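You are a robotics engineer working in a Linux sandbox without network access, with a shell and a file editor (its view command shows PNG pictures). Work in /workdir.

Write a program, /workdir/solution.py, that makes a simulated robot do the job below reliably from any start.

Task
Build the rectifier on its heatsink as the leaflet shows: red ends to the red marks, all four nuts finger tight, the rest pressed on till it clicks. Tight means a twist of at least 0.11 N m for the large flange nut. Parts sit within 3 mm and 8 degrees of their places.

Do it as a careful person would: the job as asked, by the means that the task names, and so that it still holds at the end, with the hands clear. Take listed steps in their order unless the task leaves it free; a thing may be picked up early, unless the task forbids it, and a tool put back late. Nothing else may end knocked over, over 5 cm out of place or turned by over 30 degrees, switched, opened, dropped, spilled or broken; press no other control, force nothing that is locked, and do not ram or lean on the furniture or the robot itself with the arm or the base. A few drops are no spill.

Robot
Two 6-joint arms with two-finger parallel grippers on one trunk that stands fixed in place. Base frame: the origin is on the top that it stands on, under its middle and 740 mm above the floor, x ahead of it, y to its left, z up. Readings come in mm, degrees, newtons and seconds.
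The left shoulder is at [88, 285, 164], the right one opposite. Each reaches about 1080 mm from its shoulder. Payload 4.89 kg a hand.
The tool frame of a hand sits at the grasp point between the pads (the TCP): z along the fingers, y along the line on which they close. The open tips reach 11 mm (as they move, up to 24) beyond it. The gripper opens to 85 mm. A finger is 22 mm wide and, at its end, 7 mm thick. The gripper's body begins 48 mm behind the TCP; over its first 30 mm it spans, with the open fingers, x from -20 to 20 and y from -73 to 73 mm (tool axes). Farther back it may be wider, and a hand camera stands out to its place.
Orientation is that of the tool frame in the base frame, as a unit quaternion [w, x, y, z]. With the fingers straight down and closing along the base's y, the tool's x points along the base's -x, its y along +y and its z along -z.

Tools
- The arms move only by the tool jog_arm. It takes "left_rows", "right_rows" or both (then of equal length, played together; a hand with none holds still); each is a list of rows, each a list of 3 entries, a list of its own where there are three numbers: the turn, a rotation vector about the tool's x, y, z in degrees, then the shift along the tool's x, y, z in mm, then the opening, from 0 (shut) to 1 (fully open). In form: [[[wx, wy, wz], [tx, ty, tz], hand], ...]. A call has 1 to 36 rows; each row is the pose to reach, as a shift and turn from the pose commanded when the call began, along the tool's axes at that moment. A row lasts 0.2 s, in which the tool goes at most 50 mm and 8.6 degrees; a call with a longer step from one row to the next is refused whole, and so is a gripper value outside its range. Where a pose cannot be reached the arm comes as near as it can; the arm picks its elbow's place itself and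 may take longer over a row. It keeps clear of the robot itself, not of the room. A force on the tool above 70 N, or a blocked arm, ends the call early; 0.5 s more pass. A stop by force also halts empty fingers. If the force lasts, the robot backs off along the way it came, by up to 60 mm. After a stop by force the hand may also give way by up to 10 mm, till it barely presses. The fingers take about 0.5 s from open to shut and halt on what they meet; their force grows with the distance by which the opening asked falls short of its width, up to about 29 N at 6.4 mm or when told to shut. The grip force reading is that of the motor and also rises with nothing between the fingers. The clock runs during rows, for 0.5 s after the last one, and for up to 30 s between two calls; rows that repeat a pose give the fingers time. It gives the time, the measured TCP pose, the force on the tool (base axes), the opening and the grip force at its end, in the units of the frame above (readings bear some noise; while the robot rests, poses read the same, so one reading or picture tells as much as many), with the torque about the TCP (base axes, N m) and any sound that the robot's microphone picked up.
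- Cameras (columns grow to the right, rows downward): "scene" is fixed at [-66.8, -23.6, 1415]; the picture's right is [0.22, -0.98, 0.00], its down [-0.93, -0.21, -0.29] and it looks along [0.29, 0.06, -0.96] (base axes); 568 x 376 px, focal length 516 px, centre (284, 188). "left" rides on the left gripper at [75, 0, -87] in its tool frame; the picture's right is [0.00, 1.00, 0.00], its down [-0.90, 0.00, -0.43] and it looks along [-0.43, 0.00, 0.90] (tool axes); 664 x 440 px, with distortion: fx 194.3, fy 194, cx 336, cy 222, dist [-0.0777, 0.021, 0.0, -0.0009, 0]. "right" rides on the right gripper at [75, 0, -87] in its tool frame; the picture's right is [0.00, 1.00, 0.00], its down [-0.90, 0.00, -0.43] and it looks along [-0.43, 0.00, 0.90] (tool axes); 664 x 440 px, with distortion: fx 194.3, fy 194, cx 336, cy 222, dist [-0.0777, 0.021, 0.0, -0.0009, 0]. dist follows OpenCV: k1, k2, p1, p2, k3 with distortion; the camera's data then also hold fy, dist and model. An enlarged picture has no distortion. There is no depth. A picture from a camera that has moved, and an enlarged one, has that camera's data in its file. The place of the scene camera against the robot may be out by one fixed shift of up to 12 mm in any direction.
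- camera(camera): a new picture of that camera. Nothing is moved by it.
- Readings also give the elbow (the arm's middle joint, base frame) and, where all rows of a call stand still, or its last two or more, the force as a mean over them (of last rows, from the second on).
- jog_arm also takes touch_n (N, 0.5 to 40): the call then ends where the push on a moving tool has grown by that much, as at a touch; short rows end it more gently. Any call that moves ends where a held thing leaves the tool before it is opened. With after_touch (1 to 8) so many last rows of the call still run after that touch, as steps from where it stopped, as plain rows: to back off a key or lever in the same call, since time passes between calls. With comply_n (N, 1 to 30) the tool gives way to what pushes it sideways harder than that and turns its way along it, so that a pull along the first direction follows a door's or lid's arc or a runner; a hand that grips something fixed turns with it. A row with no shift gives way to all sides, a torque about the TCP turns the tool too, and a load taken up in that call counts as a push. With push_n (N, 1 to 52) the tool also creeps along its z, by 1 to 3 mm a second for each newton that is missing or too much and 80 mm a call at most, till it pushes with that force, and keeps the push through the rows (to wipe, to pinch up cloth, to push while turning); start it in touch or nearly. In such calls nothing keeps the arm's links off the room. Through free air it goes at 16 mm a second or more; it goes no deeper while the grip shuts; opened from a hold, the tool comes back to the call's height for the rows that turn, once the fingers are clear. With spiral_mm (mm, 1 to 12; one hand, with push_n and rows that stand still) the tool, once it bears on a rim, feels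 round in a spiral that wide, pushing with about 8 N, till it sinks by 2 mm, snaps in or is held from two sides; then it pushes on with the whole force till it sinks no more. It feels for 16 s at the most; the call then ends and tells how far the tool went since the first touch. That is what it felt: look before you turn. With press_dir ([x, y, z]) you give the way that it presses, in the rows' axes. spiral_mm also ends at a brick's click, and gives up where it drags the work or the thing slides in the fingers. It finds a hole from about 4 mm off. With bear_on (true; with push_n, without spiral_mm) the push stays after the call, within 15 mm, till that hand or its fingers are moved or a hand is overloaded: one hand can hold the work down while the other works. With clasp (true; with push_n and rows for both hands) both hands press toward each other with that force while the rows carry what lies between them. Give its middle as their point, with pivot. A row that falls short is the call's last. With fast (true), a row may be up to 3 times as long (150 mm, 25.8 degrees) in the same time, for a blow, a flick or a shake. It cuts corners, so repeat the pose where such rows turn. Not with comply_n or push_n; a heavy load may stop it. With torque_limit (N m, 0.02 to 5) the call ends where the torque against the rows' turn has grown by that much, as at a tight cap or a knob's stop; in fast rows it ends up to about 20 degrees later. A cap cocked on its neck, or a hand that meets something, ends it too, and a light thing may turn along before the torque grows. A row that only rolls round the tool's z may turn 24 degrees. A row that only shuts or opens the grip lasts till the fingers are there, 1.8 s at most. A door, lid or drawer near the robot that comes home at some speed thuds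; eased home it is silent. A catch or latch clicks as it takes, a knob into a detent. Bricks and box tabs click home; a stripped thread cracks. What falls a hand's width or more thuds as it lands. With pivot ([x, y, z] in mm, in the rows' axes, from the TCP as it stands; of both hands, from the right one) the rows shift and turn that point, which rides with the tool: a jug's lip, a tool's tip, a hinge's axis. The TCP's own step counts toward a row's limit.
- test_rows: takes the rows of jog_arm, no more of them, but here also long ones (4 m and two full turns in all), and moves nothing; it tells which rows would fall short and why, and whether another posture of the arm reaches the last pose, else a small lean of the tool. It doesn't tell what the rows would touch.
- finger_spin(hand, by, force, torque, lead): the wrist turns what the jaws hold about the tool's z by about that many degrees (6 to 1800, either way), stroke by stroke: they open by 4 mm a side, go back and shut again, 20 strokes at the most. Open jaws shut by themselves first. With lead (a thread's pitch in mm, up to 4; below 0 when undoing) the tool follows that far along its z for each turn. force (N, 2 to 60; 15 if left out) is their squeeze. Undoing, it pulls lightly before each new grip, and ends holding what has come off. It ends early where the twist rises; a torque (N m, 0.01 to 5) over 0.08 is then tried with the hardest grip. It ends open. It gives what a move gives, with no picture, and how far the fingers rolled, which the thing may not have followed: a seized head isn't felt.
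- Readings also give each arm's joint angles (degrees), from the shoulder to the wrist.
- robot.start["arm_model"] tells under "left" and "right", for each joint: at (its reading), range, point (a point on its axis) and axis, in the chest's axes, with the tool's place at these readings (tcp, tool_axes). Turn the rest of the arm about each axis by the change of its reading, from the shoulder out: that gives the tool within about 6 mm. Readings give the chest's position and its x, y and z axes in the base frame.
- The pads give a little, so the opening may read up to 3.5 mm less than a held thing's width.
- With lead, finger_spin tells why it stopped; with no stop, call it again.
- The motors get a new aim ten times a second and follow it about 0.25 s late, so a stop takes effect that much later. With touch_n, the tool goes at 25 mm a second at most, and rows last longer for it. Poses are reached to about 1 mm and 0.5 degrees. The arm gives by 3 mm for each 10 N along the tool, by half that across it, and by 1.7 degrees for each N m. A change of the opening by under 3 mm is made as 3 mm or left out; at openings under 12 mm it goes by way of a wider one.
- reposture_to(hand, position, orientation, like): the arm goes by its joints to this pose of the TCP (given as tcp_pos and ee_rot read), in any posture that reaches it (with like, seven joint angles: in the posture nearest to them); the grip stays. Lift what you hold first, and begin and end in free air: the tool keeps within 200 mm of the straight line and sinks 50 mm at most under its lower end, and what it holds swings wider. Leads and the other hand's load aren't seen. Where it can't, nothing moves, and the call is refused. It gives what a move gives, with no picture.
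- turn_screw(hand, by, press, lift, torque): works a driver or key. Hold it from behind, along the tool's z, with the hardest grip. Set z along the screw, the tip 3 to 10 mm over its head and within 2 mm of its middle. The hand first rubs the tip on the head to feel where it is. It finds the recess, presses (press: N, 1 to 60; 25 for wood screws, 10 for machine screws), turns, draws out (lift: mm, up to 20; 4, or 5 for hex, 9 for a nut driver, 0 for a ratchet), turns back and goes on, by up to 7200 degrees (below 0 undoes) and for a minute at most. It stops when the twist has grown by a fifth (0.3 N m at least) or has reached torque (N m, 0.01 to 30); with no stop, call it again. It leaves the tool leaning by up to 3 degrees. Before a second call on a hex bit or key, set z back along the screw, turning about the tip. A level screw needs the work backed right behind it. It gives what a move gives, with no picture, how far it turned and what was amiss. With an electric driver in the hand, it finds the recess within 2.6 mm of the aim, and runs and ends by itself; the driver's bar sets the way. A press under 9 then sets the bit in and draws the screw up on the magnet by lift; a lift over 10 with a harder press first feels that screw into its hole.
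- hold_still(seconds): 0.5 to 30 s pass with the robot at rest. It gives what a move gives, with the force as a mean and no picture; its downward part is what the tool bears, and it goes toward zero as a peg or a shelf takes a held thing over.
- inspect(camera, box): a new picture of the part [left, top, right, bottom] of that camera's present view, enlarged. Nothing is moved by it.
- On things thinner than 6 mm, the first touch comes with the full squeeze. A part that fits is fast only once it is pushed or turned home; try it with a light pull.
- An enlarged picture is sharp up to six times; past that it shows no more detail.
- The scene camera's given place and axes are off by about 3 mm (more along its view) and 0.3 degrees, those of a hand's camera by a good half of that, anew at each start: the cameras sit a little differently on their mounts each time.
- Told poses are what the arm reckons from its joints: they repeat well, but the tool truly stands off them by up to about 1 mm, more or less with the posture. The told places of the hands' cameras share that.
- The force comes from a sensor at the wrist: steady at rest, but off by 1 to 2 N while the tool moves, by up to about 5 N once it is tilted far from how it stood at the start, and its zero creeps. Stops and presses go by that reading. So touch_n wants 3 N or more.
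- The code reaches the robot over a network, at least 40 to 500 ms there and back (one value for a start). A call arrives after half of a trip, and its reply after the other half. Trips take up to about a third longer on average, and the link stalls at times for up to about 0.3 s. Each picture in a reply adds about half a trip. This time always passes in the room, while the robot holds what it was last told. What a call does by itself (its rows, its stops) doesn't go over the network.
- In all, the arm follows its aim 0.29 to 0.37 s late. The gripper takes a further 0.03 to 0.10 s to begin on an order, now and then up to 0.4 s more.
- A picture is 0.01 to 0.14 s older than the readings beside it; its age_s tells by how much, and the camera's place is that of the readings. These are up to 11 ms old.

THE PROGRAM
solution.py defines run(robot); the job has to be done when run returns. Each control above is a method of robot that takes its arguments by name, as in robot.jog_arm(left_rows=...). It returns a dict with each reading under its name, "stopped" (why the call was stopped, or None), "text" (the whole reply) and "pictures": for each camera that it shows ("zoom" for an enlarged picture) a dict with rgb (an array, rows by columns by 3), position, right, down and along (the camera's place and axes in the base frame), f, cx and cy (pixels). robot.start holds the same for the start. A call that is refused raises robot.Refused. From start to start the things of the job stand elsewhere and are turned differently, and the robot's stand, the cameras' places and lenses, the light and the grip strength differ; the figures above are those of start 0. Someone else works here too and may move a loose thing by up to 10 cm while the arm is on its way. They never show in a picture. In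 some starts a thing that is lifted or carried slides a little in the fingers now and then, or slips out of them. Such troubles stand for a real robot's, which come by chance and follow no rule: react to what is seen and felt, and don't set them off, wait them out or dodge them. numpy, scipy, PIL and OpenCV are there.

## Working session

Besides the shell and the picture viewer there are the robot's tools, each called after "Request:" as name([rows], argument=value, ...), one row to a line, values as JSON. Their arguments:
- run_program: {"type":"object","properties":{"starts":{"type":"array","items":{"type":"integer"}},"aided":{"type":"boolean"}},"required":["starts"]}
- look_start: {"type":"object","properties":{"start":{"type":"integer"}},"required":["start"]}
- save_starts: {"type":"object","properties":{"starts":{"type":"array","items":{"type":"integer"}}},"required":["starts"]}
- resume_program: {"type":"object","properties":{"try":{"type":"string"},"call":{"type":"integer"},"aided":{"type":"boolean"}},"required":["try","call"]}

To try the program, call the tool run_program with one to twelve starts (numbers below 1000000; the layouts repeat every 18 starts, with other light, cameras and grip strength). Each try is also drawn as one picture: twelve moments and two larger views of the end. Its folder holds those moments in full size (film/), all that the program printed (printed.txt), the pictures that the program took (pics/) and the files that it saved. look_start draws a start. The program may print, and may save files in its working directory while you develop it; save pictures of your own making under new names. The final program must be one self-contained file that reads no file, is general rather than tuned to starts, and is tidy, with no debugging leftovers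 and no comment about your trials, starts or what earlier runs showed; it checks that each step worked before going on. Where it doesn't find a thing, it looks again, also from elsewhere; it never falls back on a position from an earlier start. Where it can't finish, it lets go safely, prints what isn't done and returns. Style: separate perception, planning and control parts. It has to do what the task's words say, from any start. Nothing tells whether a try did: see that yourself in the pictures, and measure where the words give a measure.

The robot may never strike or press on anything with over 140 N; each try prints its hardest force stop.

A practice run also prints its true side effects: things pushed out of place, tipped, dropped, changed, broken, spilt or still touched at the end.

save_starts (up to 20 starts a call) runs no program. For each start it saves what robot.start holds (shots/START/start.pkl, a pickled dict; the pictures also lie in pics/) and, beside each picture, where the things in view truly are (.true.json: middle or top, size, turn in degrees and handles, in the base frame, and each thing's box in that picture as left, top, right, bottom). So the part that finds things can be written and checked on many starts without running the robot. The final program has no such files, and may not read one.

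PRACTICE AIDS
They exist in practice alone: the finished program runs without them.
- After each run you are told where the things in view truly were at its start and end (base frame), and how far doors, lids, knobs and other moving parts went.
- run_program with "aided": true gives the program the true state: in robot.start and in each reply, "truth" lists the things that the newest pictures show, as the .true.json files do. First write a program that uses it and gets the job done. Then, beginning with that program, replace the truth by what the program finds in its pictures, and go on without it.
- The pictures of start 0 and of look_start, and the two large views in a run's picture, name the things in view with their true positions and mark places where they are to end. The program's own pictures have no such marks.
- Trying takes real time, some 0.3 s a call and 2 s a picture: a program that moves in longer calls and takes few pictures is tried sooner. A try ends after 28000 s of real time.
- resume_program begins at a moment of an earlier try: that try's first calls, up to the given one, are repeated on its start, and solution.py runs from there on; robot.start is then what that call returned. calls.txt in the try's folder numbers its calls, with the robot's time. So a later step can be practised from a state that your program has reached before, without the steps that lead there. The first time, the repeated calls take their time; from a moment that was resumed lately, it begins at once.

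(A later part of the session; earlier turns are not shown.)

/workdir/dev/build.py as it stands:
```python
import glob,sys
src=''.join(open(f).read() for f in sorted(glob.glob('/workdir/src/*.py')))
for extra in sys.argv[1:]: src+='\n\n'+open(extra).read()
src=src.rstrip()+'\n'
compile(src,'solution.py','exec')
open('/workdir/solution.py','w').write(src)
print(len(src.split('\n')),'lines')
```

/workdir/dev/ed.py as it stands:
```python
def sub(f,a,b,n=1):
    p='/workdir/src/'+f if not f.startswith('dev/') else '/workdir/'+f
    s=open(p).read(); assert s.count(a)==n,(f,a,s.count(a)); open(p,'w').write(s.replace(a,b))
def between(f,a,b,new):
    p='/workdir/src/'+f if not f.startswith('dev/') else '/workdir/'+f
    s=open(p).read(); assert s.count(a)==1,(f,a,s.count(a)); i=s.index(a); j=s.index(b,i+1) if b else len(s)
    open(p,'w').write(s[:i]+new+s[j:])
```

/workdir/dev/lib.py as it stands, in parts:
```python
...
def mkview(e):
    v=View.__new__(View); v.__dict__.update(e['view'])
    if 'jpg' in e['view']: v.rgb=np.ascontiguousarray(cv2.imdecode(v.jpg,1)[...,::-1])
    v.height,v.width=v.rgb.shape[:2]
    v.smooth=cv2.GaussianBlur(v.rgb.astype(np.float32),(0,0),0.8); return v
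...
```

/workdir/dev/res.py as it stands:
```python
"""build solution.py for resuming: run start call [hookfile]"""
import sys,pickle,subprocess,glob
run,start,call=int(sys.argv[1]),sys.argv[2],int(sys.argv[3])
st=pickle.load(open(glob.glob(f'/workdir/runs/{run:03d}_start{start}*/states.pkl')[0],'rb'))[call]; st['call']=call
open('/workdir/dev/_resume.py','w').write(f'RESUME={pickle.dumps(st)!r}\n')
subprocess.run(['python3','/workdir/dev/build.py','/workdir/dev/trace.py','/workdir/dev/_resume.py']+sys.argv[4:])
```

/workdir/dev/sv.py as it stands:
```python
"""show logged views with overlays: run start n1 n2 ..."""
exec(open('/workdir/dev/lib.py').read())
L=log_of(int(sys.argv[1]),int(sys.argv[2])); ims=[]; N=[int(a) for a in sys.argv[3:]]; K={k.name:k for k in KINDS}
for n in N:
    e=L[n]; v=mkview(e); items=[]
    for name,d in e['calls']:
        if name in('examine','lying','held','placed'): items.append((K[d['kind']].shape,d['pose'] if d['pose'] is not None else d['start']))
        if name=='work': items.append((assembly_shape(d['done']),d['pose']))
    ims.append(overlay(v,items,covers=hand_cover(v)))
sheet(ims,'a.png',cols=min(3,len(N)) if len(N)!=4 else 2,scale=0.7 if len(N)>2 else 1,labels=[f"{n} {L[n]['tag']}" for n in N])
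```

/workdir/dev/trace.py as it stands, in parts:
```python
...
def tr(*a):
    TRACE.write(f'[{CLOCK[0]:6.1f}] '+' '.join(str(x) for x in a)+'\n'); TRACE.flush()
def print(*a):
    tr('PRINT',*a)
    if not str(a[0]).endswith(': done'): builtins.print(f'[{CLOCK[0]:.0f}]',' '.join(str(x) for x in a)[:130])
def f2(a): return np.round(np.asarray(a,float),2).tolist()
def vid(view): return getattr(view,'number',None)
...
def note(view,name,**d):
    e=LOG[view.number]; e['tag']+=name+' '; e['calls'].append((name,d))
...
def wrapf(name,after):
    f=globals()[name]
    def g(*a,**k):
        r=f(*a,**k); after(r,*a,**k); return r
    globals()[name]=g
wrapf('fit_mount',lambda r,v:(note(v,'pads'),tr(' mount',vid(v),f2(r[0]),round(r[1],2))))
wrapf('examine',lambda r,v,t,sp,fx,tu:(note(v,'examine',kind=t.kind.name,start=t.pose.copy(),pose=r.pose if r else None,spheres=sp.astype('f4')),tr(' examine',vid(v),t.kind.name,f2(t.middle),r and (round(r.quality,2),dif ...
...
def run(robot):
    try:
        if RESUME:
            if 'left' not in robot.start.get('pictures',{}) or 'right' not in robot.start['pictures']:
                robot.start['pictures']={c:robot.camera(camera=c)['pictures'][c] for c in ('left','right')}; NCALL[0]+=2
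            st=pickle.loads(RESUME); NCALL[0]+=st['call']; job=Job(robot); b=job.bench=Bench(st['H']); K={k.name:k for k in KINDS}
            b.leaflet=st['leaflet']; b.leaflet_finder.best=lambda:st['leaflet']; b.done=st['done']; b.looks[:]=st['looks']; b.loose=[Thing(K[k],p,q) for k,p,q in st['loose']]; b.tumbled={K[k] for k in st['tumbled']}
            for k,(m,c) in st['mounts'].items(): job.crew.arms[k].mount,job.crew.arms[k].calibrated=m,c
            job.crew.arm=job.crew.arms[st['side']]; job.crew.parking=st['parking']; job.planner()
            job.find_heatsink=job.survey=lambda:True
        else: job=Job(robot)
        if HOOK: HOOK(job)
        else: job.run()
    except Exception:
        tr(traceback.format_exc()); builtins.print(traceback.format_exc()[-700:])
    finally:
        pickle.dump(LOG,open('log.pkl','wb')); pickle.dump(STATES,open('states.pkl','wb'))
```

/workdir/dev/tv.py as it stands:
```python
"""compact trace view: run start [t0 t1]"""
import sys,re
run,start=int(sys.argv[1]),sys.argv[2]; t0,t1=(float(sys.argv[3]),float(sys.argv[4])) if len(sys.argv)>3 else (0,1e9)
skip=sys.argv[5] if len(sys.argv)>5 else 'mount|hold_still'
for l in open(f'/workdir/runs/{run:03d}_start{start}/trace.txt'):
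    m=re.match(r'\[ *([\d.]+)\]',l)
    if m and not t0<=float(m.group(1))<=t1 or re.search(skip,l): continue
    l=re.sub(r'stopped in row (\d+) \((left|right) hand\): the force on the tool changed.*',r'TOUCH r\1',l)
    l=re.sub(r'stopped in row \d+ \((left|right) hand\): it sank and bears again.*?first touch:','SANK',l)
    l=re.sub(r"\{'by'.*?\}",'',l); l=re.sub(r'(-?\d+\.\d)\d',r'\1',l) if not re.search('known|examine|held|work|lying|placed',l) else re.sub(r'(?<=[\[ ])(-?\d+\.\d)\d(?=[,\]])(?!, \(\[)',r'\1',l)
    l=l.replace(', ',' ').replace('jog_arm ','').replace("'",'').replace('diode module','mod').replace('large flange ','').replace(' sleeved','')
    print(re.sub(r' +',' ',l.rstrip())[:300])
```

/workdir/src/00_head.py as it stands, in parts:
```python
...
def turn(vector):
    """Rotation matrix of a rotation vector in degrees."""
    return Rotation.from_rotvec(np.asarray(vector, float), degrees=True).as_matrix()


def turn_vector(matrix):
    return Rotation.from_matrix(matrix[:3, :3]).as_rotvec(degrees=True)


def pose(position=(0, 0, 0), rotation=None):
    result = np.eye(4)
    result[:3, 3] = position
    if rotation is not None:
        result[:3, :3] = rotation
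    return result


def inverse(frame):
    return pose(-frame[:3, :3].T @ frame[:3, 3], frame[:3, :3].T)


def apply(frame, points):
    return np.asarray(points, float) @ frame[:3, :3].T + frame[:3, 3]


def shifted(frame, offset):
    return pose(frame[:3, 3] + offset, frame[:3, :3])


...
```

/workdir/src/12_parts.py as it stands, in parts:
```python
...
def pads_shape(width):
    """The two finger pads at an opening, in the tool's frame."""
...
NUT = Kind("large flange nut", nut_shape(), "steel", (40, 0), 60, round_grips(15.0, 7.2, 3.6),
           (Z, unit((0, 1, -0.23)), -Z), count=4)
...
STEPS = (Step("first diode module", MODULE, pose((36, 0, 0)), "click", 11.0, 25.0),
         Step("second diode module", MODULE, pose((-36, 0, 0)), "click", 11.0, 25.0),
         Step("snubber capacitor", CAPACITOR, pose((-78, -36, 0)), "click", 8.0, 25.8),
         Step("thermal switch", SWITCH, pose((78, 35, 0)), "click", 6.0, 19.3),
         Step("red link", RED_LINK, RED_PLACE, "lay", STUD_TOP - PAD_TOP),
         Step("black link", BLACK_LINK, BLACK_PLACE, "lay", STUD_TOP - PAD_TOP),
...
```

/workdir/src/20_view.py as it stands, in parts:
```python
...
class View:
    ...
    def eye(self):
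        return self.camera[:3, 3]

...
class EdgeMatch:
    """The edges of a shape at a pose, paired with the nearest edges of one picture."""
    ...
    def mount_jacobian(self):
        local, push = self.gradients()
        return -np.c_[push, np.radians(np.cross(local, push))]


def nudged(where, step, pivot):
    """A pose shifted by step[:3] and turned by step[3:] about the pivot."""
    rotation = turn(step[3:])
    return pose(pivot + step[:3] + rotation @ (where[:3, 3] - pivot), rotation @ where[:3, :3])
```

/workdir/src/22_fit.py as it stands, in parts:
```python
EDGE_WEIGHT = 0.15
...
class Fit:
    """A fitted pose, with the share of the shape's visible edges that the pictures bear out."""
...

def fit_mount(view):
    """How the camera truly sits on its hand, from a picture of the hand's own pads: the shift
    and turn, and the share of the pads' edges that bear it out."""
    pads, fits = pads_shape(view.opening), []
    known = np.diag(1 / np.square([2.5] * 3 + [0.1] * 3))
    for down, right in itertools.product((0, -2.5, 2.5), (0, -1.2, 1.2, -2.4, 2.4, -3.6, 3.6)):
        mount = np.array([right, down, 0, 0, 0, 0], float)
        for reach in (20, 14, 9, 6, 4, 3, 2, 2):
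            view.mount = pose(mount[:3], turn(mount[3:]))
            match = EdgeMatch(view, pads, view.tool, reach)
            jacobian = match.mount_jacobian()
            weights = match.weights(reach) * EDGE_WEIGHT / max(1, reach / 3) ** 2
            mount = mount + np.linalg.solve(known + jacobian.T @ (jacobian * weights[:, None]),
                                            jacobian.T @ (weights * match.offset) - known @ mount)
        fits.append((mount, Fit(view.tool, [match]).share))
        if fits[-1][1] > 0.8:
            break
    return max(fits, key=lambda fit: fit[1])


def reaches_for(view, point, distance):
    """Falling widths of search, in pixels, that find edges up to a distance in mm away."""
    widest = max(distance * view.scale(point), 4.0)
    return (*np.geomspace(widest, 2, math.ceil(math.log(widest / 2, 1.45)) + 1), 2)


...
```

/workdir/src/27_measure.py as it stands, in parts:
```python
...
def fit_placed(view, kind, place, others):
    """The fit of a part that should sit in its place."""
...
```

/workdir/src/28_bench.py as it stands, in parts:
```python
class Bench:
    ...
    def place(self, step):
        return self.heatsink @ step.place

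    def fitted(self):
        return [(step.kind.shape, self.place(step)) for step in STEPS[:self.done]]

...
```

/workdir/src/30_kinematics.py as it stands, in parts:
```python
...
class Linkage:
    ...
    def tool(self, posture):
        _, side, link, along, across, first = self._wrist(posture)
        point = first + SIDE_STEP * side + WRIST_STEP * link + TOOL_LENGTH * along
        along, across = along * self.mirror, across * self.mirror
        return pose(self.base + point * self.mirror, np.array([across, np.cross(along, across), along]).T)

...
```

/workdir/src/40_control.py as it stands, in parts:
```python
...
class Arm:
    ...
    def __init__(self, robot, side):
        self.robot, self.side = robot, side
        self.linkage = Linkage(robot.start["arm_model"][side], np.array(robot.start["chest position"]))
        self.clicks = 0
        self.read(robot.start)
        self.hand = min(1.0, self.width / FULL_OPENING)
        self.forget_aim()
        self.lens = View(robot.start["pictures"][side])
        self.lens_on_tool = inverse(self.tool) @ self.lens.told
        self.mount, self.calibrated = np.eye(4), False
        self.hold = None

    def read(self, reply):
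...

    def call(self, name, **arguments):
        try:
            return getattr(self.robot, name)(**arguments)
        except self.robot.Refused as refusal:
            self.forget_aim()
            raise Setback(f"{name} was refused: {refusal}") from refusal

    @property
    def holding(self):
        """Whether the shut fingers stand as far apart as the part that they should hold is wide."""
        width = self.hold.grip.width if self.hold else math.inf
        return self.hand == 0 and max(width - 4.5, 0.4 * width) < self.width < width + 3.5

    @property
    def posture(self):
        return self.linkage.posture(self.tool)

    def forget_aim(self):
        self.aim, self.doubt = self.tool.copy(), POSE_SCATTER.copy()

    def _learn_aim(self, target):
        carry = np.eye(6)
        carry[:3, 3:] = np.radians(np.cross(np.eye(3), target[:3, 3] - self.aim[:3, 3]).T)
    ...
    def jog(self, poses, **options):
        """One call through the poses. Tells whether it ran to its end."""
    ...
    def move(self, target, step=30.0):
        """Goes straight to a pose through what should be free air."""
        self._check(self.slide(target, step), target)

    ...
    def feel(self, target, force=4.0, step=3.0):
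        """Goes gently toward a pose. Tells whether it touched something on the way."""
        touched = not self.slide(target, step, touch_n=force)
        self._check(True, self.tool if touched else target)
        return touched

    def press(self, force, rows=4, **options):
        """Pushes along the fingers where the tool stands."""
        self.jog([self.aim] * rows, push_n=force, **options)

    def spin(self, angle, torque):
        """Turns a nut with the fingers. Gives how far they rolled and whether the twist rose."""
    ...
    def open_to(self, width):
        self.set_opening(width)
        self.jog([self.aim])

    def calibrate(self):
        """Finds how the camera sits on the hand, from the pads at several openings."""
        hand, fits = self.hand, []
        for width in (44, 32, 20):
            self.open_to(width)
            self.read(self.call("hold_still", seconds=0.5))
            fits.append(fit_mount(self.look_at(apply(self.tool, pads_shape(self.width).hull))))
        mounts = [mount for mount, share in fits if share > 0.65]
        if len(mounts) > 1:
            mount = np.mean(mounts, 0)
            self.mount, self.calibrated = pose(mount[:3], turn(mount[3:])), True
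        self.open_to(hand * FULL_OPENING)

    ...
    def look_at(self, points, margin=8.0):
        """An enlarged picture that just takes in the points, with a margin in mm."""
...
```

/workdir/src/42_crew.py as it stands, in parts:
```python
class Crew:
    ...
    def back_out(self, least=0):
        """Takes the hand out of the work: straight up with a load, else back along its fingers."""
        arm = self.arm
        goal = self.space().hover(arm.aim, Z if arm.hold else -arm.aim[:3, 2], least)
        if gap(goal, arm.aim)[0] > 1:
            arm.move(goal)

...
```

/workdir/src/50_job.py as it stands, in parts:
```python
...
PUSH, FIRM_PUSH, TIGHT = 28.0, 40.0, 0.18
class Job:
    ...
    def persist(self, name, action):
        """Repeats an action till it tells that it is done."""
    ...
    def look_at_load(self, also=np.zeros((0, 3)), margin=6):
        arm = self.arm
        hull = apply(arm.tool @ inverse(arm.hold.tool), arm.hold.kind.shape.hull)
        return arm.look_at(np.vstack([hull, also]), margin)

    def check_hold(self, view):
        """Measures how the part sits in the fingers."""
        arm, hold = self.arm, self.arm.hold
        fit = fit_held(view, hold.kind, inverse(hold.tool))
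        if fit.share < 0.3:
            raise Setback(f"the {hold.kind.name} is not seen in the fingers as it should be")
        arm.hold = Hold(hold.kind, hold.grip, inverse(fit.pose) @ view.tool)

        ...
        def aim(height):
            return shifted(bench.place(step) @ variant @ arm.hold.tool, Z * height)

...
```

```bash
cd /workdir && python3 dev/tv.py 22 62 0 2000 'mount|hold_still|work|lying|examine|move |touch_n: 7|held' | cut -c1-330; cat runs/022_start62/printed.txt
```

```text
[ 0.0] == attempt nut 1 after call 209
[ 260.9] #216 l 4 {touch_n: 7.0} [300.7 115.1 29.4] F [0.4 0.0 -0.1] w 31.2
[ 268.9] CASE 2.0 0 0
[ 271.7] #227 l 7 {touch_n: 4.0} [297.6 289.4 112.1] F [-0.4 -1.0 0.7] w 12.8 TOUCH r6
[ 271.7] touch True height 7.6
[ 273.1] #228 l 4 {push_n: 4.0} [297.7 289.4 112.0] F [-1.1 -0.8 3.6] w 12.8
[ 273.1] pressed off [0.4 0.1 7.5]
[ 292.6] #230 finger_spin l 0 [297.4 289.0 113.5] F [-0.8 -0.8 -0.7] w 0.0 the grip shut on nothing fingers rolled: 150.0 strokes: 2
[ 292.6] spun 150.0 False [0.0 -0.2 9.0] ip_width: 85.2 | right_finger_force: 0.0 | right_joint angles: [74.8 -6.2 0.0 36.3 30.0 89.8 0.0] | right_elbow: [41.0 -462.1 586.8] | chest position: [-0.0 0.0 164.0] | chest axes: [[1.0 0.0 0.0] [0.0 1.0 0.0] [0.0 0.0 1.0]] | fingers rolled: 150.0 | strokes
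[ 292.6] placed 7 0.27 ([0.4 -0.0 0.6] [-0.0 -0.0 -0.5])
[ 295.0] #232 finger_spin l 0 [297.4 289.0 113.5] F [-0.9 -0.8 -0.8] w 0.0 the jaws are shut and hold nothing fingers rolled: 0.0 strokes: 0
[ 295.0] spun 0.0 False [0.0 -0.2 9.0] 85.2 | right_finger_force: 0.0 | right_joint angles: [74.8 -6.2 0.0 36.3 30.0 89.8 0.0] | right_elbow: [41.0 -462.1 586.8] | chest position: [-0.0 0.0 164.0] | chest axes: [[1.0 0.0 0.0] [0.0 1.0 0.0] [0.0 0.0 1.0]] | fingers rolled: 0.0 | strokes: 0 | stopped:
[ 295.0] placed 8 0.34 ([0.3 0.3 0.7] [0.0 -0.0 24.8])
[ 297.4] #234 finger_spin l 0 [297.4 289.0 113.5] F [-1.0 -0.6 -0.6] w 0.0 the jaws are shut and hold nothing fingers rolled: 0.0 strokes: 0
[ 297.4] spun 0.0 False [0.0 -0.2 9.0] 85.2 | right_finger_force: 0.0 | right_joint angles: [74.8 -6.2 0.0 36.3 30.0 89.8 0.0] | right_elbow: [41.0 -462.1 586.8] | chest position: [-0.0 0.0 164.0] | chest axes: [[1.0 0.0 0.0] [0.0 1.0 0.0] [0.0 0.0 1.0]] | fingers rolled: 0.0 | strokes: 0 | stopped:
[ 297.4] placed 9 0.37 ([0.3 0.0 0.7] [0.0 -0.0 -1.6])
[ 299.8] #236 finger_spin l 0 [297.4 289.0 113.5] F [-0.7 -0.7 -0.6] w 0.0 the jaws are shut and hold nothing fingers rolled: 0.0 strokes: 0
[ 299.8] spun 0.0 False [0.0 -0.2 9.0] 85.2 | right_finger_force: 0.2 | right_joint angles: [74.8 -6.2 0.0 36.3 30.0 89.8 0.0] | right_elbow: [41.0 -462.1 586.8] | chest position: [-0.0 0.0 164.0] | chest axes: [[1.0 0.0 0.0] [0.0 1.0 0.0] [0.0 0.0 1.0]] | fingers rolled: 0.0 | strokes: 0 | stopped:
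[ 299.8] placed 10 0.33 ([0.4 -0.0 0.6] [0.0 -0.0 16.1])
[ 301.1] == attempt nut 2 after call 239
[ 308.9] #245 l 4 {touch_n: 7.0} [275.4 10.0 28.8] F [-0.5 0.0 0.2] w 30.8
[ 318.2] CASE 0 3.5 0
[ 321.1] #256 l 7 {touch_n: 4.0} [335.4 364.7 111.0] F [-0.5 -0.2 0.9] w 14.8 TOUCH r7
[ 321.1] touch True height 7.2
[ 322.6] #257 l 4 {push_n: 4.0} [335.4 364.7 111.0] F [-1.1 -0.8 3.4] w 14.8
[ 322.6] pressed off [0.6 0.0 7.2]
[ 342.1] #259 finger_spin l 0 [333.2 365.8 117.0] F [-0.5 -0.3 1.0] w 0.0 the grip shut on nothing fingers rolled: 160.0 strokes: 2
[ 342.1] spun 160.0 False [-1.5 1.1 13.2] ip_width: 85.2 | right_finger_force: 0.2 | right_joint angles: [74.8 -6.2 0.0 36.3 30.0 89.8 0.0] | right_elbow: [41.0 -462.1 586.8] | chest position: [-0.0 0.0 164.0] | chest axes: [[1.0 0.0 0.0] [0.0 1.0 0.0] [0.0 0.0 1.0]] | fingers rolled: 160.0 | stroke
[ 342.1] placed 19 0.3 ([-0.1 0.9 0.9] [-0.0 -0.0 -3.9])
[ 359.6] #261 finger_spin l 0 [332.8 366.5 116.7] F [0.1 -0.7 0.0] w 12.8 it turns too hard or the strokes slip at about 0.0 N m fingers rolled: 16.0 strokes: 2
[ 359.6] spun 16.0 False [-1.9 1.8 12.9] e: 0.1 | right_joint angles: [74.8 -6.2 0.0 36.3 30.0 89.8 0.0] | right_elbow: [41.0 -462.1 586.8] | chest position: [-0.0 0.0 164.0] | chest axes: [[1.0 0.0 0.0] [0.0 1.0 0.0] [0.0 0.0 1.0]] | fingers rolled: 16.0 | strokes: 2 | stopped: it turns too hard or
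[ 359.6] placed 20 0.2 ([-0.2 0.6 0.0] [-0.1 -0.1 28.1])
[ 362.0] #263 finger_spin l 0 [332.7 366.4 116.7] F [0.2 -0.9 0.1] w 0.0 the jaws are shut and hold nothing fingers rolled: 0.0 strokes: 0
[ 362.0] spun 0.0 False [-2.0 1.7 12.9] 85.2 | right_finger_force: 0.1 | right_joint angles: [74.8 -6.2 0.0 36.3 30.0 89.8 0.0] | right_elbow: [41.0 -462.1 586.8] | chest position: [-0.0 0.0 164.0] | chest axes: [[1.0 0.0 0.0] [0.0 1.0 0.0] [0.0 0.0 1.0]] | fingers rolled: 0.0 | strokes: 0 | stopped
[ 362.0] placed 21 0.35 ([0.1 0.3 0.5] [0.0 -0.2 24.7])
[ 364.4] #265 finger_spin l 0 [332.7 366.4 116.7] F [0.2 -0.7 0.2] w 0.0 the jaws are shut and hold nothing fingers rolled: 0.0 strokes: 0
[ 364.4] spun 0.0 False [-2.0 1.7 12.9] 85.2 | right_finger_force: 0.1 | right_joint angles: [74.8 -6.2 0.0 36.3 30.0 89.8 0.0] | right_elbow: [41.0 -462.1 586.8] | chest position: [-0.0 0.0 164.0] | chest axes: [[1.0 0.0 0.0] [0.0 1.0 0.0] [0.0 0.0 1.0]] | fingers rolled: 0.0 | strokes: 0 | stopped
[ 364.4] placed 22 0.42 ([0.1 0.2 0.5] [-0.0 -0.1 23.9])
[ 366.0] == attempt nut 3 after call 268
[ 374.9] #275 l 4 {touch_n: 7.0} [117.1 99.9 28.6] F [-0.7 -0.5 -0.2] w 30.8
[ 384.4] CASE 0 0 6
[ 387.2] #286 l 7 {touch_n: 4.0} [297.8 363.5 111.5] F [-0.9 0.3 0.3] w 14.8 TOUCH r7
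[ 387.2] touch True height 7.6
[ 388.7] #287 l 4 {push_n: 4.0} [297.9 363.5 111.5] F [-1.8 -0.1 3.2] w 14.8
[ 388.7] pressed off [-0.1 0.3 7.6]
[ 426.4] #289 finger_spin l 0 [296.2 362.7 110.2] F [-0.3 -0.1 0.4] w 22.8 fingers rolled: 600.0 strokes: 5
[ 426.4] spun 600.0 False [-1.9 -0.4 6.4]
[ 426.4] placed 31 0.96 ([0.0 0.2 0.0] [-0.0 -0.1 7.0])
[ 486.1] #291 finger_spin l 0 [296.6 362.7 107.3] F [-0.4 -0.8 -0.2] w 23.2 fingers rolled: 1000.0 strokes: 7
[ 486.1] spun 1000.0 False [-1.5 -0.4 3.5]
[ 486.1] placed 32 0.95 ([-0.2 0.0 -0.0] [-0.2 -0.1 -10.1])
[ 539.8] #293 finger_spin l 0 [296.2 362.6 105.4] F [-0.5 -0.4 0.5] w 21.2 the twist at the wrist rose to the torque asked for fingers rolled: 616.0 strokes: 6
[ 539.8] spun 616.0 True [-1.9 -0.5 1.6] _force: 0.0 | right_joint angles: [74.8 -6.2 0.0 36.3 30.0 89.8 0.0] | right_elbow: [41.0 -462.1 586.8] | chest position: [-0.0 0.0 164.0] | chest axes: [[1.0 0.0 0.0] [0.0 1.0 0.0] [0.0 0.0 1.0]] | fingers rolled: 616.0 | strokes: 6 | stopped: the twist at t
[ 539.8] placed 33 0.92 ([-0.3 0.1 0.1] [-0.1 -0.3 26.1])
[ 541.4] == attempt nut 4 after call 296
[ 551.3] #303 l 4 {touch_n: 7.0} [271.3 516.3 29.1] F [-1.0 -0.6 0.3] w 31.2
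[ 563.1] #309 l 8 {touch_n: 4.0} [355.0 3.6 28.9] F [-0.6 -0.5 2.4] w 14.8 TOUCH r8
[ 565.3] == attempt nut 4 after call 311
[ 570.6] #317 l 4 {touch_n: 7.0} [353.9 4.7 28.8] F [0.1 -0.6 -0.2] w 30.8
[ 579.4] CASE 1.0 0 12
[ 582.4] #328 l 7 {touch_n: 4.0} [340.9 289.0 110.0] F [-0.1 -0.7 0.9] w 14.8 TOUCH r6
[ 582.4] touch True height 7.2
[ 583.9] #329 l 4 {push_n: 4.0} [340.9 289.0 110.0] F [-0.8 -0.7 4.5] w 14.8
[ 583.9] pressed off [-0.5 0.2 7.2]
[ 631.2] #331 finger_spin l 0 [339.6 289.0 109.5] F [-0.7 -1.0 0.9] w 22.8 fingers rolled: 600.0 strokes: 7
[ 631.2] spun 600.0 False [-7.0 0.5 7.8]
[ 631.2] placed 45 0.96 ([0.8 0.1 -0.5] [-0.1 -0.2 19.8])
[ 667.9] #333 finger_spin l 0 [342.0 288.3 114.0] F [0.5 0.6 2.3] w 0.0 the grip shut on nothing fingers rolled: 189.0 strokes: 4
[ 667.9] spun 189.0 False [-4.6 -0.1 12.3] ip_width: 85.2 | right_finger_force: 0.0 | right_joint angles: [74.8 -6.2 0.0 36.3 30.0 89.8 0.0] | right_elbow: [41.0 -462.1 586.8] | chest position: [-0.0 0.0 164.0] | chest axes: [[1.0 0.0 0.0] [0.0 1.0 0.0] [0.0 0.0 1.0]] | fingers rolled: 189.0 | strok
[ 667.9] placed 46 0.81 ([0.2 0.3 -0.5] [-0.0 -0.3 48.9])
[ 670.3] #335 finger_spin l 0 [341.9 288.3 114.0] F [0.0 0.5 2.4] w 0.0 the jaws are shut and hold nothing fingers rolled: 0.0 strokes: 0
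[ 670.3] spun 0.0 False [-4.7 -0.1 12.3] 85.2 | right_finger_force: 0.1 | right_joint angles: [74.8 -6.2 0.0 36.3 30.0 89.8 0.0] | right_elbow: [41.0 -462.1 586.8] | chest position: [-0.0 0.0 164.0] | chest axes: [[1.0 0.0 0.0] [0.0 1.0 0.0] [0.0 0.0 1.0]] | fingers rolled: 0.0 | strokes: 0 | stoppe
[ 670.3] placed 47 0.83 ([0.2 0.3 -0.5] [0.0 -0.3 49.0])
[ 672.7] #337 finger_spin l 0 [341.9 288.3 114.0] F [-0.1 0.3 2.5] w 0.0 the jaws are shut and hold nothing fingers rolled: 0.0 strokes: 0
[ 672.7] spun 0.0 False [-4.7 -0.1 12.3] 85.2 | right_finger_force: 0.0 | right_joint angles: [74.8 -6.2 0.0 36.3 30.0 89.8 0.0] | right_elbow: [41.0 -462.1 586.8] | chest position: [-0.0 0.0 164.0] | chest axes: [[1.0 0.0 0.0] [0.0 1.0 0.0] [0.0 0.0 1.0]] | fingers rolled: 0.0 | strokes: 0 | stoppe
[ 672.7] placed 48 0.81 ([0.2 0.4 -0.5] [0.0 -0.4 49.1])
```

```bash
cd /workdir && cat > dev/nuts.py <<'E'
import re,glob,sys,numpy as np
for f in sorted(glob.glob('/workdir/runs/0*/trace.txt')):
    if not int(sys.argv[1])<=int(f.split('/')[3][:3])<=int(sys.argv[2]): continue
    p=None;out=[];H=None
    for l in open(f):
        m=re.search(r'\} (\[.*?\]) F (\[.*?\])',l)
        if ' work ' in l: H=eval(l[l.rindex('['):])
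        if "'push_n': 4.0" in l: p=np.array(eval(m.group(1))); sp=[]; side=l.split('jog_arm ')[1][0]; tot=0
        if 'finger_spin' in l and p is not None:
            sp.append(np.array(eval(m.group(1)))-p); tot+=float(re.search(r'rolled: ([-\d.]+)',l).group(1))
            if 'torque asked' in l: out.append(f"{side} {np.mean(sp,0)[:2].round(1).tolist()} dz{sp[-1][2]:.1f} r{tot:.0f}")
    if out: print(f.split('/')[3],'Hz',H[2],' | '.join(out))
E
python3 dev/nuts.py 18 21; python3 dev/sv.py 22 62 5 6 7 19 30 46
```

```text
018_start1 Hz 45.73 l [0.0, -0.5] dz-7.5 r2043 | l [0.3, -0.4] dz-8.0 r2039 | l [0.7, -0.3] dz-6.5 r2063 | l [0.7, -0.0] dz-8.9 r2096
018_start10 Hz 45.95 r [0.5, 0.0] dz-9.4 r2038 | r [0.4, 0.4] dz-8.5 r2057 | r [-0.8, -0.2] dz-7.8 r2006 | r [-0.1, 0.0] dz-7.1 r2012
018_start2 Hz 45.55 l [-0.5, 0.4] dz-7.1 r2012 | l [-0.2, -0.2] dz-6.8 r2040 | l [0.4, -0.6] dz-9.0 r2021 | l [0.2, -0.7] dz-7.7 r2063
018_start3 Hz 46.36 r [-0.3, 0.0] dz-8.0 r2030 | r [0.2, 0.4] dz-8.6 r2020 | r [0.3, -0.1] dz-8.9 r2020 | r [0.1, 0.1] dz-9.6 r2022Traceback (most recent call last):
  File "/workdir/dev/nuts.py", line 7, in <module>
    if ' work ' in l: H=eval(l[l.rindex('['):])
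                        ~~~~^^^^^^^^^^^^^^^^^^^
  File "<string>", line 1
    [ 163.5] PRINT Giving up (second diode module did not work out). Not done: second diode module, snubber capacitor, thermal switch, red link, black link, nut 1, nut 2, nut 3, nut 4, terminal boot, current sensor.
             ^^^^^
SyntaxError: invalid syntax
```

View /workdir/v/a.png

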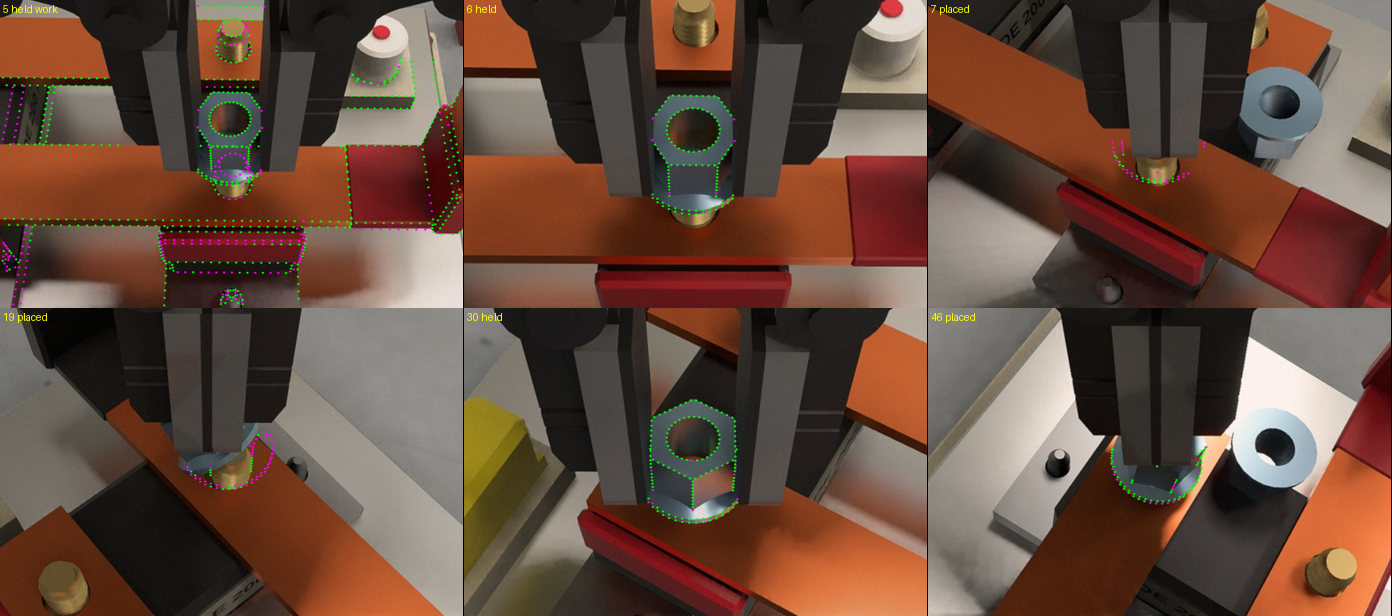

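```bash
cd /workdir && sed -i "s/if ' work ' in l:/if ']  work ' in l:/" dev/nuts.py && python3 dev/nuts.py 21 21; grep -h "mount" runs/021_start62/trace.txt runs/021_start59/trace.txt runs/018_start3/trace.txt runs/021_start69/trace.txt| cut -c1-120; for s in 54 59 62 63 66 69 70 71; do echo $s $(grep "]  work " runs/021_start$s/trace.txt | awk '{print $NF}' | tr -d ']' | sed -n '2p;8p;14p;20p;26p;32p'); done
```

```text
021_start62 Hz 45.98 l [-1.4, 0.0] dz-8.6 r2026 | l [-1.1, -0.3] dz-8.1 r2061 | l [-1.5, -1.4] dz-9.7 r2010 | l [0.1, 0.2] dz-8.0 r2026
021_start63 Hz 45.19 l [-0.1, -0.2] dz-8.1 r2059 | l [-0.3, -0.3] dz-8.8 r2049 | r [-0.1, 0.1] dz-6.7 r2023 | r [-0.1, 1.2] dz-7.7 r2023
021_start66 Hz 44.24 r [0.0, 0.1] dz-7.8 r2038 | r [0.0, -0.2] dz-5.7 r2062 | r [-0.5, 0.1] dz-7.5 r2058 | r [-0.7, 0.1] dz-7.5 r2038
021_start69 Hz 47.05 l [-0.2, -0.6] dz-6.6 r2025 | l [0.1, -0.5] dz-9.5 r2016 | l [0.3, -0.6] dz-9.2 r2015 | l [-1.5, 0.6] dz-8.0 r2026
021_start70 Hz 46.01 l [0.3, -0.5] dz-9.0 r2238 | l [-0.3, -0.8] dz-7.8 r2042 | l [0.0, -0.6] dz-9.2 r2085 | l [0.8, -0.8] dz-6.0 r2052
021_start71 Hz 45.88 l [-0.2, -0.9] dz-8.8 r2012 | l [-0.1, 0.1] dz-9.0 r2053 | l [-0.8, 0.2] dz-9.1 r2097 | l [-0.1, -0.4] dz-7.9 r2040
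[  14.2]  mount 0 [-0.08, -1.07, -3.34, 0.02, -0.02, 0.08] 0.91
[  16.6]  mount 1 [-0.08, -1.12, -3.44, 0.01, -0.02, 0.08] 0.91
[  18.9]  mount 2 [-0.07, -1.21, -3.73, -0.01, -0.02, 0.08] 0.9
[  45.2]  mount 23 [-0.95, 1.32, -1.31, 0.0, -0.06, -0.04] 0.66
[  47.9]  mount 24 [-0.79, -0.77, 3.09, 0.01, -0.13, -0.1] 0.93
[  50.3]  mount 25 [-0.78, -0.8, 3.1, 0.01, -0.15, -0.1] 0.92
[  11.3]  mount 0 [0.19, 1.74, -0.03, -0.0, 0.0, -0.03] 0.7
[  14.7]  mount 1 [0.17, 2.63, -0.9, -0.01, 0.01, -0.04] 0.64
[  18.2]  mount 2 [0.19, -0.34, 4.34, -0.01, -0.01, -0.06] 0.93
[ 142.5]  mount 49 [-0.74, -0.31, 0.51, -0.01, -0.05, -0.07] 0.89
[ 145.7]  mount 50 [-0.71, -0.25, 0.86, -0.0, -0.06, -0.07] 0.88
[ 148.8]  mount 51 [-0.7, -0.13, 1.43, 0.01, -0.07, -0.07] 0.9
[  13.7]  mount 0 [-0.47, -1.78, -2.63, -0.01, -0.02, 0.03] 0.9
[  16.1]  mount 1 [-0.47, -1.91, -3.1, -0.03, -0.01, 0.02] 0.9
[  18.5]  mount 2 [-0.38, -1.85, -2.82, -0.02, -0.01, 0.02] 0.9
[  13.1]  mount 0 [-1.29, 0.27, 0.03, 0.0, -0.19, -0.08] 0.9
[  16.2]  mount 1 [-1.28, 0.23, -0.04, 0.0, -0.2, -0.09] 0.9
[  19.1]  mount 2 [-1.28, 0.16, -0.25, -0.01, -0.2, -0.1] 0.89
[ 232.9]  mount 79 [0.18, -2.07, 0.16, 0.0, 0.05, -0.03] 0.92
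[ 235.9]  mount 80 [0.16, -2.08, 0.24, -0.0, 0.05, -0.03] 0.91
[ 238.9]  mount 81 [0.17, -2.07, 0.25, 0.0, 0.06, -0.03] 0.91
54 45.73
59 48.18
62 47.38 47.16 46.96 47.49 47.82
63 46.21 45.9 46.26 45.78 45.64
66 45.94 46.12 44.77 44.43 45.15
69 46.66 44.76 45.12 46.26 45.75
70 45.77 46.24 46.06 46.43 45.97
71 45.97 46.0 46.01 45.41 46.06
```

```bash
cd /workdir && cat > /tmp/e.py <<'E'
exec(open('/workdir/dev/ed.py').read())
between('22_fit.py','def fit_mount(view):','def reaches_for','''def fit_mount(views):
    """How the camera truly sits on its hand, from pictures of the hand's own pads: the correction
    of its told place, and the share of the pads' edges that bear it out."""
    known, fits = np.diag(1 / np.square([2.5] * 3 + [0.1] * 3)), []
    pads = [pads_shape(view.opening) for view in views]
    starts = itertools.product((0, -1.5, 1.5, -3, 3), (0, -2.5, 2.5), (0, -3.5, 3.5))
    for start in sorted(starts, key=lambda start: np.linalg.norm(np.divide(start, (1.5, 2, 3)))):
        mount = np.r_[start, 0.0, 0, 0]
        for reach in (20, 14, 9, 6, 4, 3, 2, 2):
            normal, pull, matches = known.copy(), -known @ mount, []
            for view, shape in zip(views, pads):
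                view.mount = pose(mount[:3], turn(mount[3:]))
                matches.append(EdgeMatch(view, shape, view.tool, reach))
                jacobian = matches[-1].mount_jacobian()
                weights = matches[-1].weights(reach) * EDGE_WEIGHT / max(1, reach / 3) ** 2 / len(views)
                normal += jacobian.T @ (jacobian * weights[:, None])
                pull += jacobian.T @ (weights * matches[-1].offset)
            mount = mount + np.linalg.solve(normal, pull)
        fits.append(Fit(pose(mount[:3], turn(mount[3:])), matches))
        if fits[-1].share > 0.86:
            break
    return max(fits, key=lambda fit: fit.share)


''')
between('40_control.py','        hand, fits = self.hand, []','        self.open_to(hand * FULL','''        hand, views = self.hand, []
        for width in (44, 32, 20):
            self.open_to(width)
            self.read(self.call("hold_still", seconds=0.5))
            views.append(self.look_at(apply(self.tool, pads_shape(self.width).hull)))
        fit = fit_mount(views)
        if fit.share > max(self.mount_share, 0.5):
            self.mount, self.mount_share = fit.pose, fit.share
        self.calibrations += 1
''')
sub('40_control.py','self.mount, self.calibrated = np.eye(4), False','self.mount, self.mount_share, self.calibrations = np.eye(4), 0.0, 0')
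sub('40_control.py','''    @property
    def posture(self):
        return self.linkage.posture(self.tool)
''','''    @property
    def calibrated(self):
        return self.mount_share > 0.8 or self.calibrations > 3

    @property
    def posture(self):
        return self.linkage.posture(self.tool)
''')
sub('dev/trace.py',"wrapf('fit_mount',lambda r,v:(note(v,'pads'),tr(' mount',vid(v),f2(r[0]),round(r[1],2))))","wrapf('fit_mount',lambda r,vs:([note(v,'pads') for v in vs],tr(' mount',vid(vs[0]),f2(r.pose[:3,3]),f2(turn_vector(r.pose)),round(r.share,2))))")
sub('dev/trace.py',"job.crew.arms[k].mount,job.crew.arms[k].calibrated=m,c","job.crew.arms[k].mount,job.crew.arms[k].mount_share=m,0.9*c")
E
python3 /tmp/e.py && cat > dev/m1.py <<'E'
exec(open('/workdir/dev/lib.py').read())
for f in sorted(glob.glob('/workdir/runs/02[1]_*/log.pkl')+glob.glob('/workdir/runs/018_*/log.pkl')):
    L=pickle.load(open(f,'rb')); idx=[i for i,e in enumerate(L) if 'pads' in e['tag']]
    for k in range(0,len(idx),3):
        vs=[mkview(L[i]) for i in idx[k:k+3]]; t=time.time(); r=fit_mount(vs)
        print(f.split('/')[3],L[idx[k]]['arm'],r.pose[:3,3],turn_vector(r.pose),round(r.share,2),round(time.time()-t,1))
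E
python3 dev/m1.py
```

```text
018_start1 right [-0.38  1.25 -0.77] [ 0.01 -0.08  0.06] 0.92 0.1
018_start1 left [-0.3  -1.46 -1.33] [ 0.01 -0.03  0.08] 0.9 0.1
018_start10 right [0.58 0.88 1.53] [-0.01 -0.   -0.04] 0.9 0.1
018_start10 left [0.33 0.73 1.57] [-0.02  0.05 -0.01] 0.91 0.1
018_start2 right [ 0.66  0.53 -0.86] [-0.01  0.02  0.02] 0.92 0.1
018_start2 left [-1.38  1.41 -1.57] [-0.03  0.01  0.1 ] 0.86 2.4
018_start2 left [-1.51  1.47 -1.52] [-0.03  0.02  0.08] 0.86 2.4
018_start2 left [-1.34  0.21 -1.81] [-0.03  0.02  0.1 ] 0.89 0.1
018_start2 left [-1.36  0.23 -1.71] [-0.03  0.01  0.09] 0.84 2.3
018_start2 left [-1.21  1.83 -0.58] [-0.01  0.01  0.13] 0.89 0.1
018_start2 left [-1.19  1.77 -0.59] [-0.01  0.02  0.12] 0.9 0.1
018_start2 left [-1.12  0.81 -0.92] [-0.02  0.02  0.11] 0.9 0.1
018_start2 left [-1.21  0.83 -0.8 ] [ 0.   -0.01  0.12] 0.77 2.3
018_start2 left [-1.92  0.93 -1.6 ] [-0.02  0.02  0.11] 0.9 0.1
018_start2 left [-1.76  0.69 -1.51] [-0.02  0.02  0.11] 0.9 0.1
018_start2 left [-1.15  1.28 -1.35] [-0.03  0.02  0.11] 0.89 0.1
018_start3 right [-0.41 -1.83 -2.8 ] [-0.01 -0.02  0.04] 0.9 0.1
021_start54 right [-1.3  -0.38 -1.76] [-0.03  0.05  0.09] 0.9 0.1
021_start59 right [ 0.19 -0.29  4.5 ] [-0.01 -0.01 -0.06] 0.93 0.3
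021_start59 left [-0.72 -0.28  0.74] [-0.01 -0.06 -0.07] 0.89 0.1
021_start62 right [-0.07 -1.11 -3.42] [ 0.01 -0.02  0.08] 0.9 0.1
021_start62 left [-0.79 -0.78  3.08] [ 0.01 -0.14 -0.09] 0.93 0.1
021_start63 right [ 1.29  0.14 -4.79] [-0.03  0.03 -0.05] 0.94 0.5
021_start63 left [ 0.27  0.02 -0.51] [-0.01 -0.01  0.03] 0.93 0.1
021_start66 right [-1.27  0.71  2.19] [-0.02  0.09  0.12] 0.94 0.1
021_start66 left [-0.47  0.47 -1.01] [-0.02 -0.03 -0.1 ] 0.92 0.1
021_start69 right [-1.29  0.24 -0.03] [ 0.   -0.19 -0.09] 0.91 0.1
021_start69 left [ 0.16 -2.08  0.2 ] [ 0.    0.05 -0.03] 0.92 0.1
021_start70 right [-0.54 -0.1  -2.35] [0.   0.01 0.06] 0.92 0.1
021_start70 left [ 1.03 -0.86  0.98] [0.01 0.04 0.01] 0.92 0.2
021_start71 right [ 1.44  1.02 -3.16] [-0.03 -0.02  0.02] 0.9 0.2
021_start71 left [-0.99 -0.14 -2.04] [-0.03  0.04 -0.03] 0.9 0.1
```

```bash
cd /workdir && cat > dev/h_nut.py <<'E'
def HOOK(job):
    for a in job.crew.arms.values(): a.mount_share=0
    cases=iter([(1,0,120),(-1,0,120),(0,1,60),(0,-1,30)])
    def screw_on(step,aim):
        arm=job.arm; dx,dy,roll=next(cases); tr('CASE',dx,dy,roll,'posture',f2(arm.posture))
        for off in (3.0,2.5,2.0,1.6,1.2,0.8,0):
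            a2=lambda h: shifted(aim(h),np.array([dx,dy,0])*off)
            arm.move(a2(step.entry+4))
            t=arm.feel(a2(step.entry-4),step=1.5); h0=arm.tool[2,3]-a2(0)[2,3]
            start=arm.aim.copy(); axis=apply(start@inverse(arm.hold.tool),np.zeros(3))
            arm.jog([nudged(start,np.r_[0,0,0,-Z*a],axis) for a in np.arange(7.5,roll+1,7.5)],push_n=4.0)
            h1=arm.tool[2,3]-a2(0)[2,3]; low=arm.tool.copy()
            caught=arm.feel(shifted(arm.aim,Z*4),3.0,1.0)
            tr('OFF',off,'touch',t,round(h0,1),round(h1,1),'caught',caught,'rose',round(arm.tool[2,3]-low[2,3],1),f2(arm.force),'roll',round(arm.posture[5]))
            if caught: break
            job.check_hold(job.look_at_load())
        z0=arm.tool.copy(); arm.press(4.0); arm.hold=None; total=0
        angle,tight=arm.spin(450,TIGHT); tr('spun',angle,tight,f2(arm.tool[:3,3]-z0[:3,3]))
        job.crew.back_out(60)
        view=arm.look_at(apply(job.bench.place(step),NUT.shape.hull),20)
        fit_placed(view,NUT,shifted(job.bench.place(step),Z*5.8),job.bench.fitted())
    job.screw_on=screw_on
    for step in STEPS[job.bench.done:10]:
        job.persist(step.name,functools.partial(job.attempt,step)); job.bench.done+=1
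E
python3 dev/res.py 21 62 207 dev/h_nut.py
```

```text
2410 lines
```

Request:
resume_program(try="021_start62", call=207)

```text
start 62: the program ran to its end; ended at 535 s after 131 calls; force stops 0; side effects: none; picture: runs/023_start62/film.png
truly, at the start (base frame, mm): red sleeved link middle [244.0, 656.0, 21.0], turned -38.0 degrees; black sleeved link middle [496.0, 630.0, 21.0], turned 1.0 degrees; diode module middle [446.0, 298.0, 18.0], turned 78.0 degrees; large flange nut middle [269.0, 517.0, 6.0], turned -16.0 degrees; diode module middle [442.0, 432.0, 18.0], turned -167.0 degrees; large flange nut middle [275.0, 11.0, 6.0], turned 25.0 degrees; large flange nut middle [300.0, 114.0, 6.0], turned -128.0 degrees; terminal boot middle [411.0, 182.0, 14.0], turned -178.0 degrees; current sensor middle [126.0, 303.0, 9.0], turned -126.0 degrees; thermal switch middle [324.0, -32.0, 10.0], turned 83.0 degrees; snubber capacitor middle [438.0, 118.0, 13.0], turned -165.0 degrees; leaflet middle [617.0, 304.0, 133.0], turned -89.0 degrees; link rest middle [410.0, 560.0, 7.0], turned -90.0 degrees; finned heatsink middle [315.0, 325.0, 33.0], turned -90.0 degrees
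truly, at the end (base frame, mm): red sleeved link middle [294.0, 306.0, 93.0], turned -90.0 degrees; black sleeved link middle [334.0, 343.0, 93.0], turned 90.0 degrees; diode module middle [314.0, 361.0, 64.0], turned -90.0 degrees; large flange nut middle [334.0, 289.0, 86.0], turned -120.0 degrees; large flange nut middle [334.0, 361.0, 86.0], turned -29.0 degrees; diode module middle [314.0, 289.0, 64.0], turned -89.0 degrees; large flange nut middle [294.0, 361.0, 86.0], turned -30.0 degrees; large flange nut middle [294.0, 288.0, 86.0], turned 1.0 degrees; terminal boot middle [411.0, 182.0, 14.0], turned -178.0 degrees; current sensor middle [126.0, 303.0, 9.0], turned -126.0 degrees; thermal switch middle [349.0, 247.0, 56.0], turned 117.0 degrees; snubber capacitor middle [278.0, 403.0, 59.0], turned -90.0 degrees; finned heatsink middle [314.0, 325.0, 33.0], turned -90.0 degrees; leaflet middle [617.0, 304.0, 133.0], turned -89.0 degrees; link rest middle [410.0, 560.0, 7.0], turned -90.0 degrees
```

```bash
cd /workdir && python3 dev/tv.py 23 62 0 2000 'hold_still|work|lying|examine|move |touch_n|held|push_n' | cut -c1-230; cat runs/023_start62/printed.txt
```

```text
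[ 0.0] == attempt nut 1 after call 209
[ 262.9] mount 0 [-1.0 -1.0 2.1] [-0.0 -0.1 -0.0] 0.9
[ 278.1] CASE 1 0 120 posture [-0.5 132.6 195.2 -0.0 0.1 -0.5]
[ 285.9] OFF 3.0 touch True 7.0 6.5 caught True rose 0.0 [-2.5 1.9 0.5] roll -120
[ 322.5] #241 finger_spin l 0 [295.0 289.0 108.0] F [-0.2 -0.7 -0.4] w 21.2 fingers rolled: 450.0 strokes: 4
[ 322.5] spun 450.0 False [-0.6 0.0 -1.9]
[ 323.8] placed 9 0.91 ([0.9 0.3 -0.2] [-0.1 -0.3 30.3])
[ 323.8] == attempt nut 2 after call 243
[ 341.9] CASE -1 0 120 posture [-16.0 148.2 196.1 0.1 0.2 14.0]
[ 349.9] OFF 3.0 touch True 7.6 7.6 caught False rose 3.1 [0.4 -0.7 0.0] roll -107
[ 360.9] OFF 2.5 touch True 7.5 6.7 caught True rose 0.0 [6.5 1.1 -1.2] roll -107
[ 397.2] #270 finger_spin l 0 [334.0 361.4 109.3] F [-0.8 -0.3 0.1] w 21.2 fingers rolled: 450.0 strokes: 4
[ 397.2] spun 450.0 False [0.1 -1.0 -1.5]
[ 398.5] placed 17 0.9 ([-0.6 0.2 -0.6] [-0.2 -0.3 0.6])
[ 398.5] == attempt nut 3 after call 272
[ 416.8] CASE 0 1 60 posture [-19.2 103.1 194.6 0.2 0.2 11.0]
[ 422.6] OFF 3.0 touch True 7.2 7.0 caught True rose 0.0 [-2.3 -4.2 0.6] roll -49
[ 452.2] #293 finger_spin l 0 [294.3 361.3 108.3] F [-0.4 -0.4 -0.1] w 21.2 fingers rolled: 450.0 strokes: 4
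[ 452.2] spun 450.0 False [-0.2 -0.1 -1.8]
[ 453.3] placed 24 0.27 ([-0.1 -0.3 0.5] [0.1 -0.3 17.9])
[ 453.3] == attempt nut 4 after call 295
[ 478.3] == attempt nut 4 after call 310
[ 492.5] CASE 0 -1 30 posture [0.1 173.0 195.1 -0.2 0.8 -0.1]
[ 498.1] OFF 3.0 touch True 7.5 7.5 caught False rose 2.0 [-0.6 -0.5 -0.7] roll -29
[ 504.1] OFF 2.5 touch True 7.4 6.8 caught True rose 0.0 [1.6 3.2 0.0] roll -30
[ 533.8] #336 finger_spin l 0 [334.4 288.6 107.8] F [-1.6 -0.2 -0.6] w 24.0 fingers rolled: 450.0 strokes: 4
[ 533.8] spun 450.0 False [0.5 0.0 -2.6]
[ 535.1] placed 35 0.93 ([1.0 -0.2 -0.2] [-0.4 -0.1 29.4])
```

```bash
cd /workdir && python3 dev/sv.py 23 62 24 35; grep -h "]  placed" runs/02[1]*/trace.txt | awk '{print $(NF-6)}' | sort -n | head -8 | tr '\n' ' '
```

```text
0.77 0.77 0.8 0.8 0.81 0.81 0.81 0.82 
```

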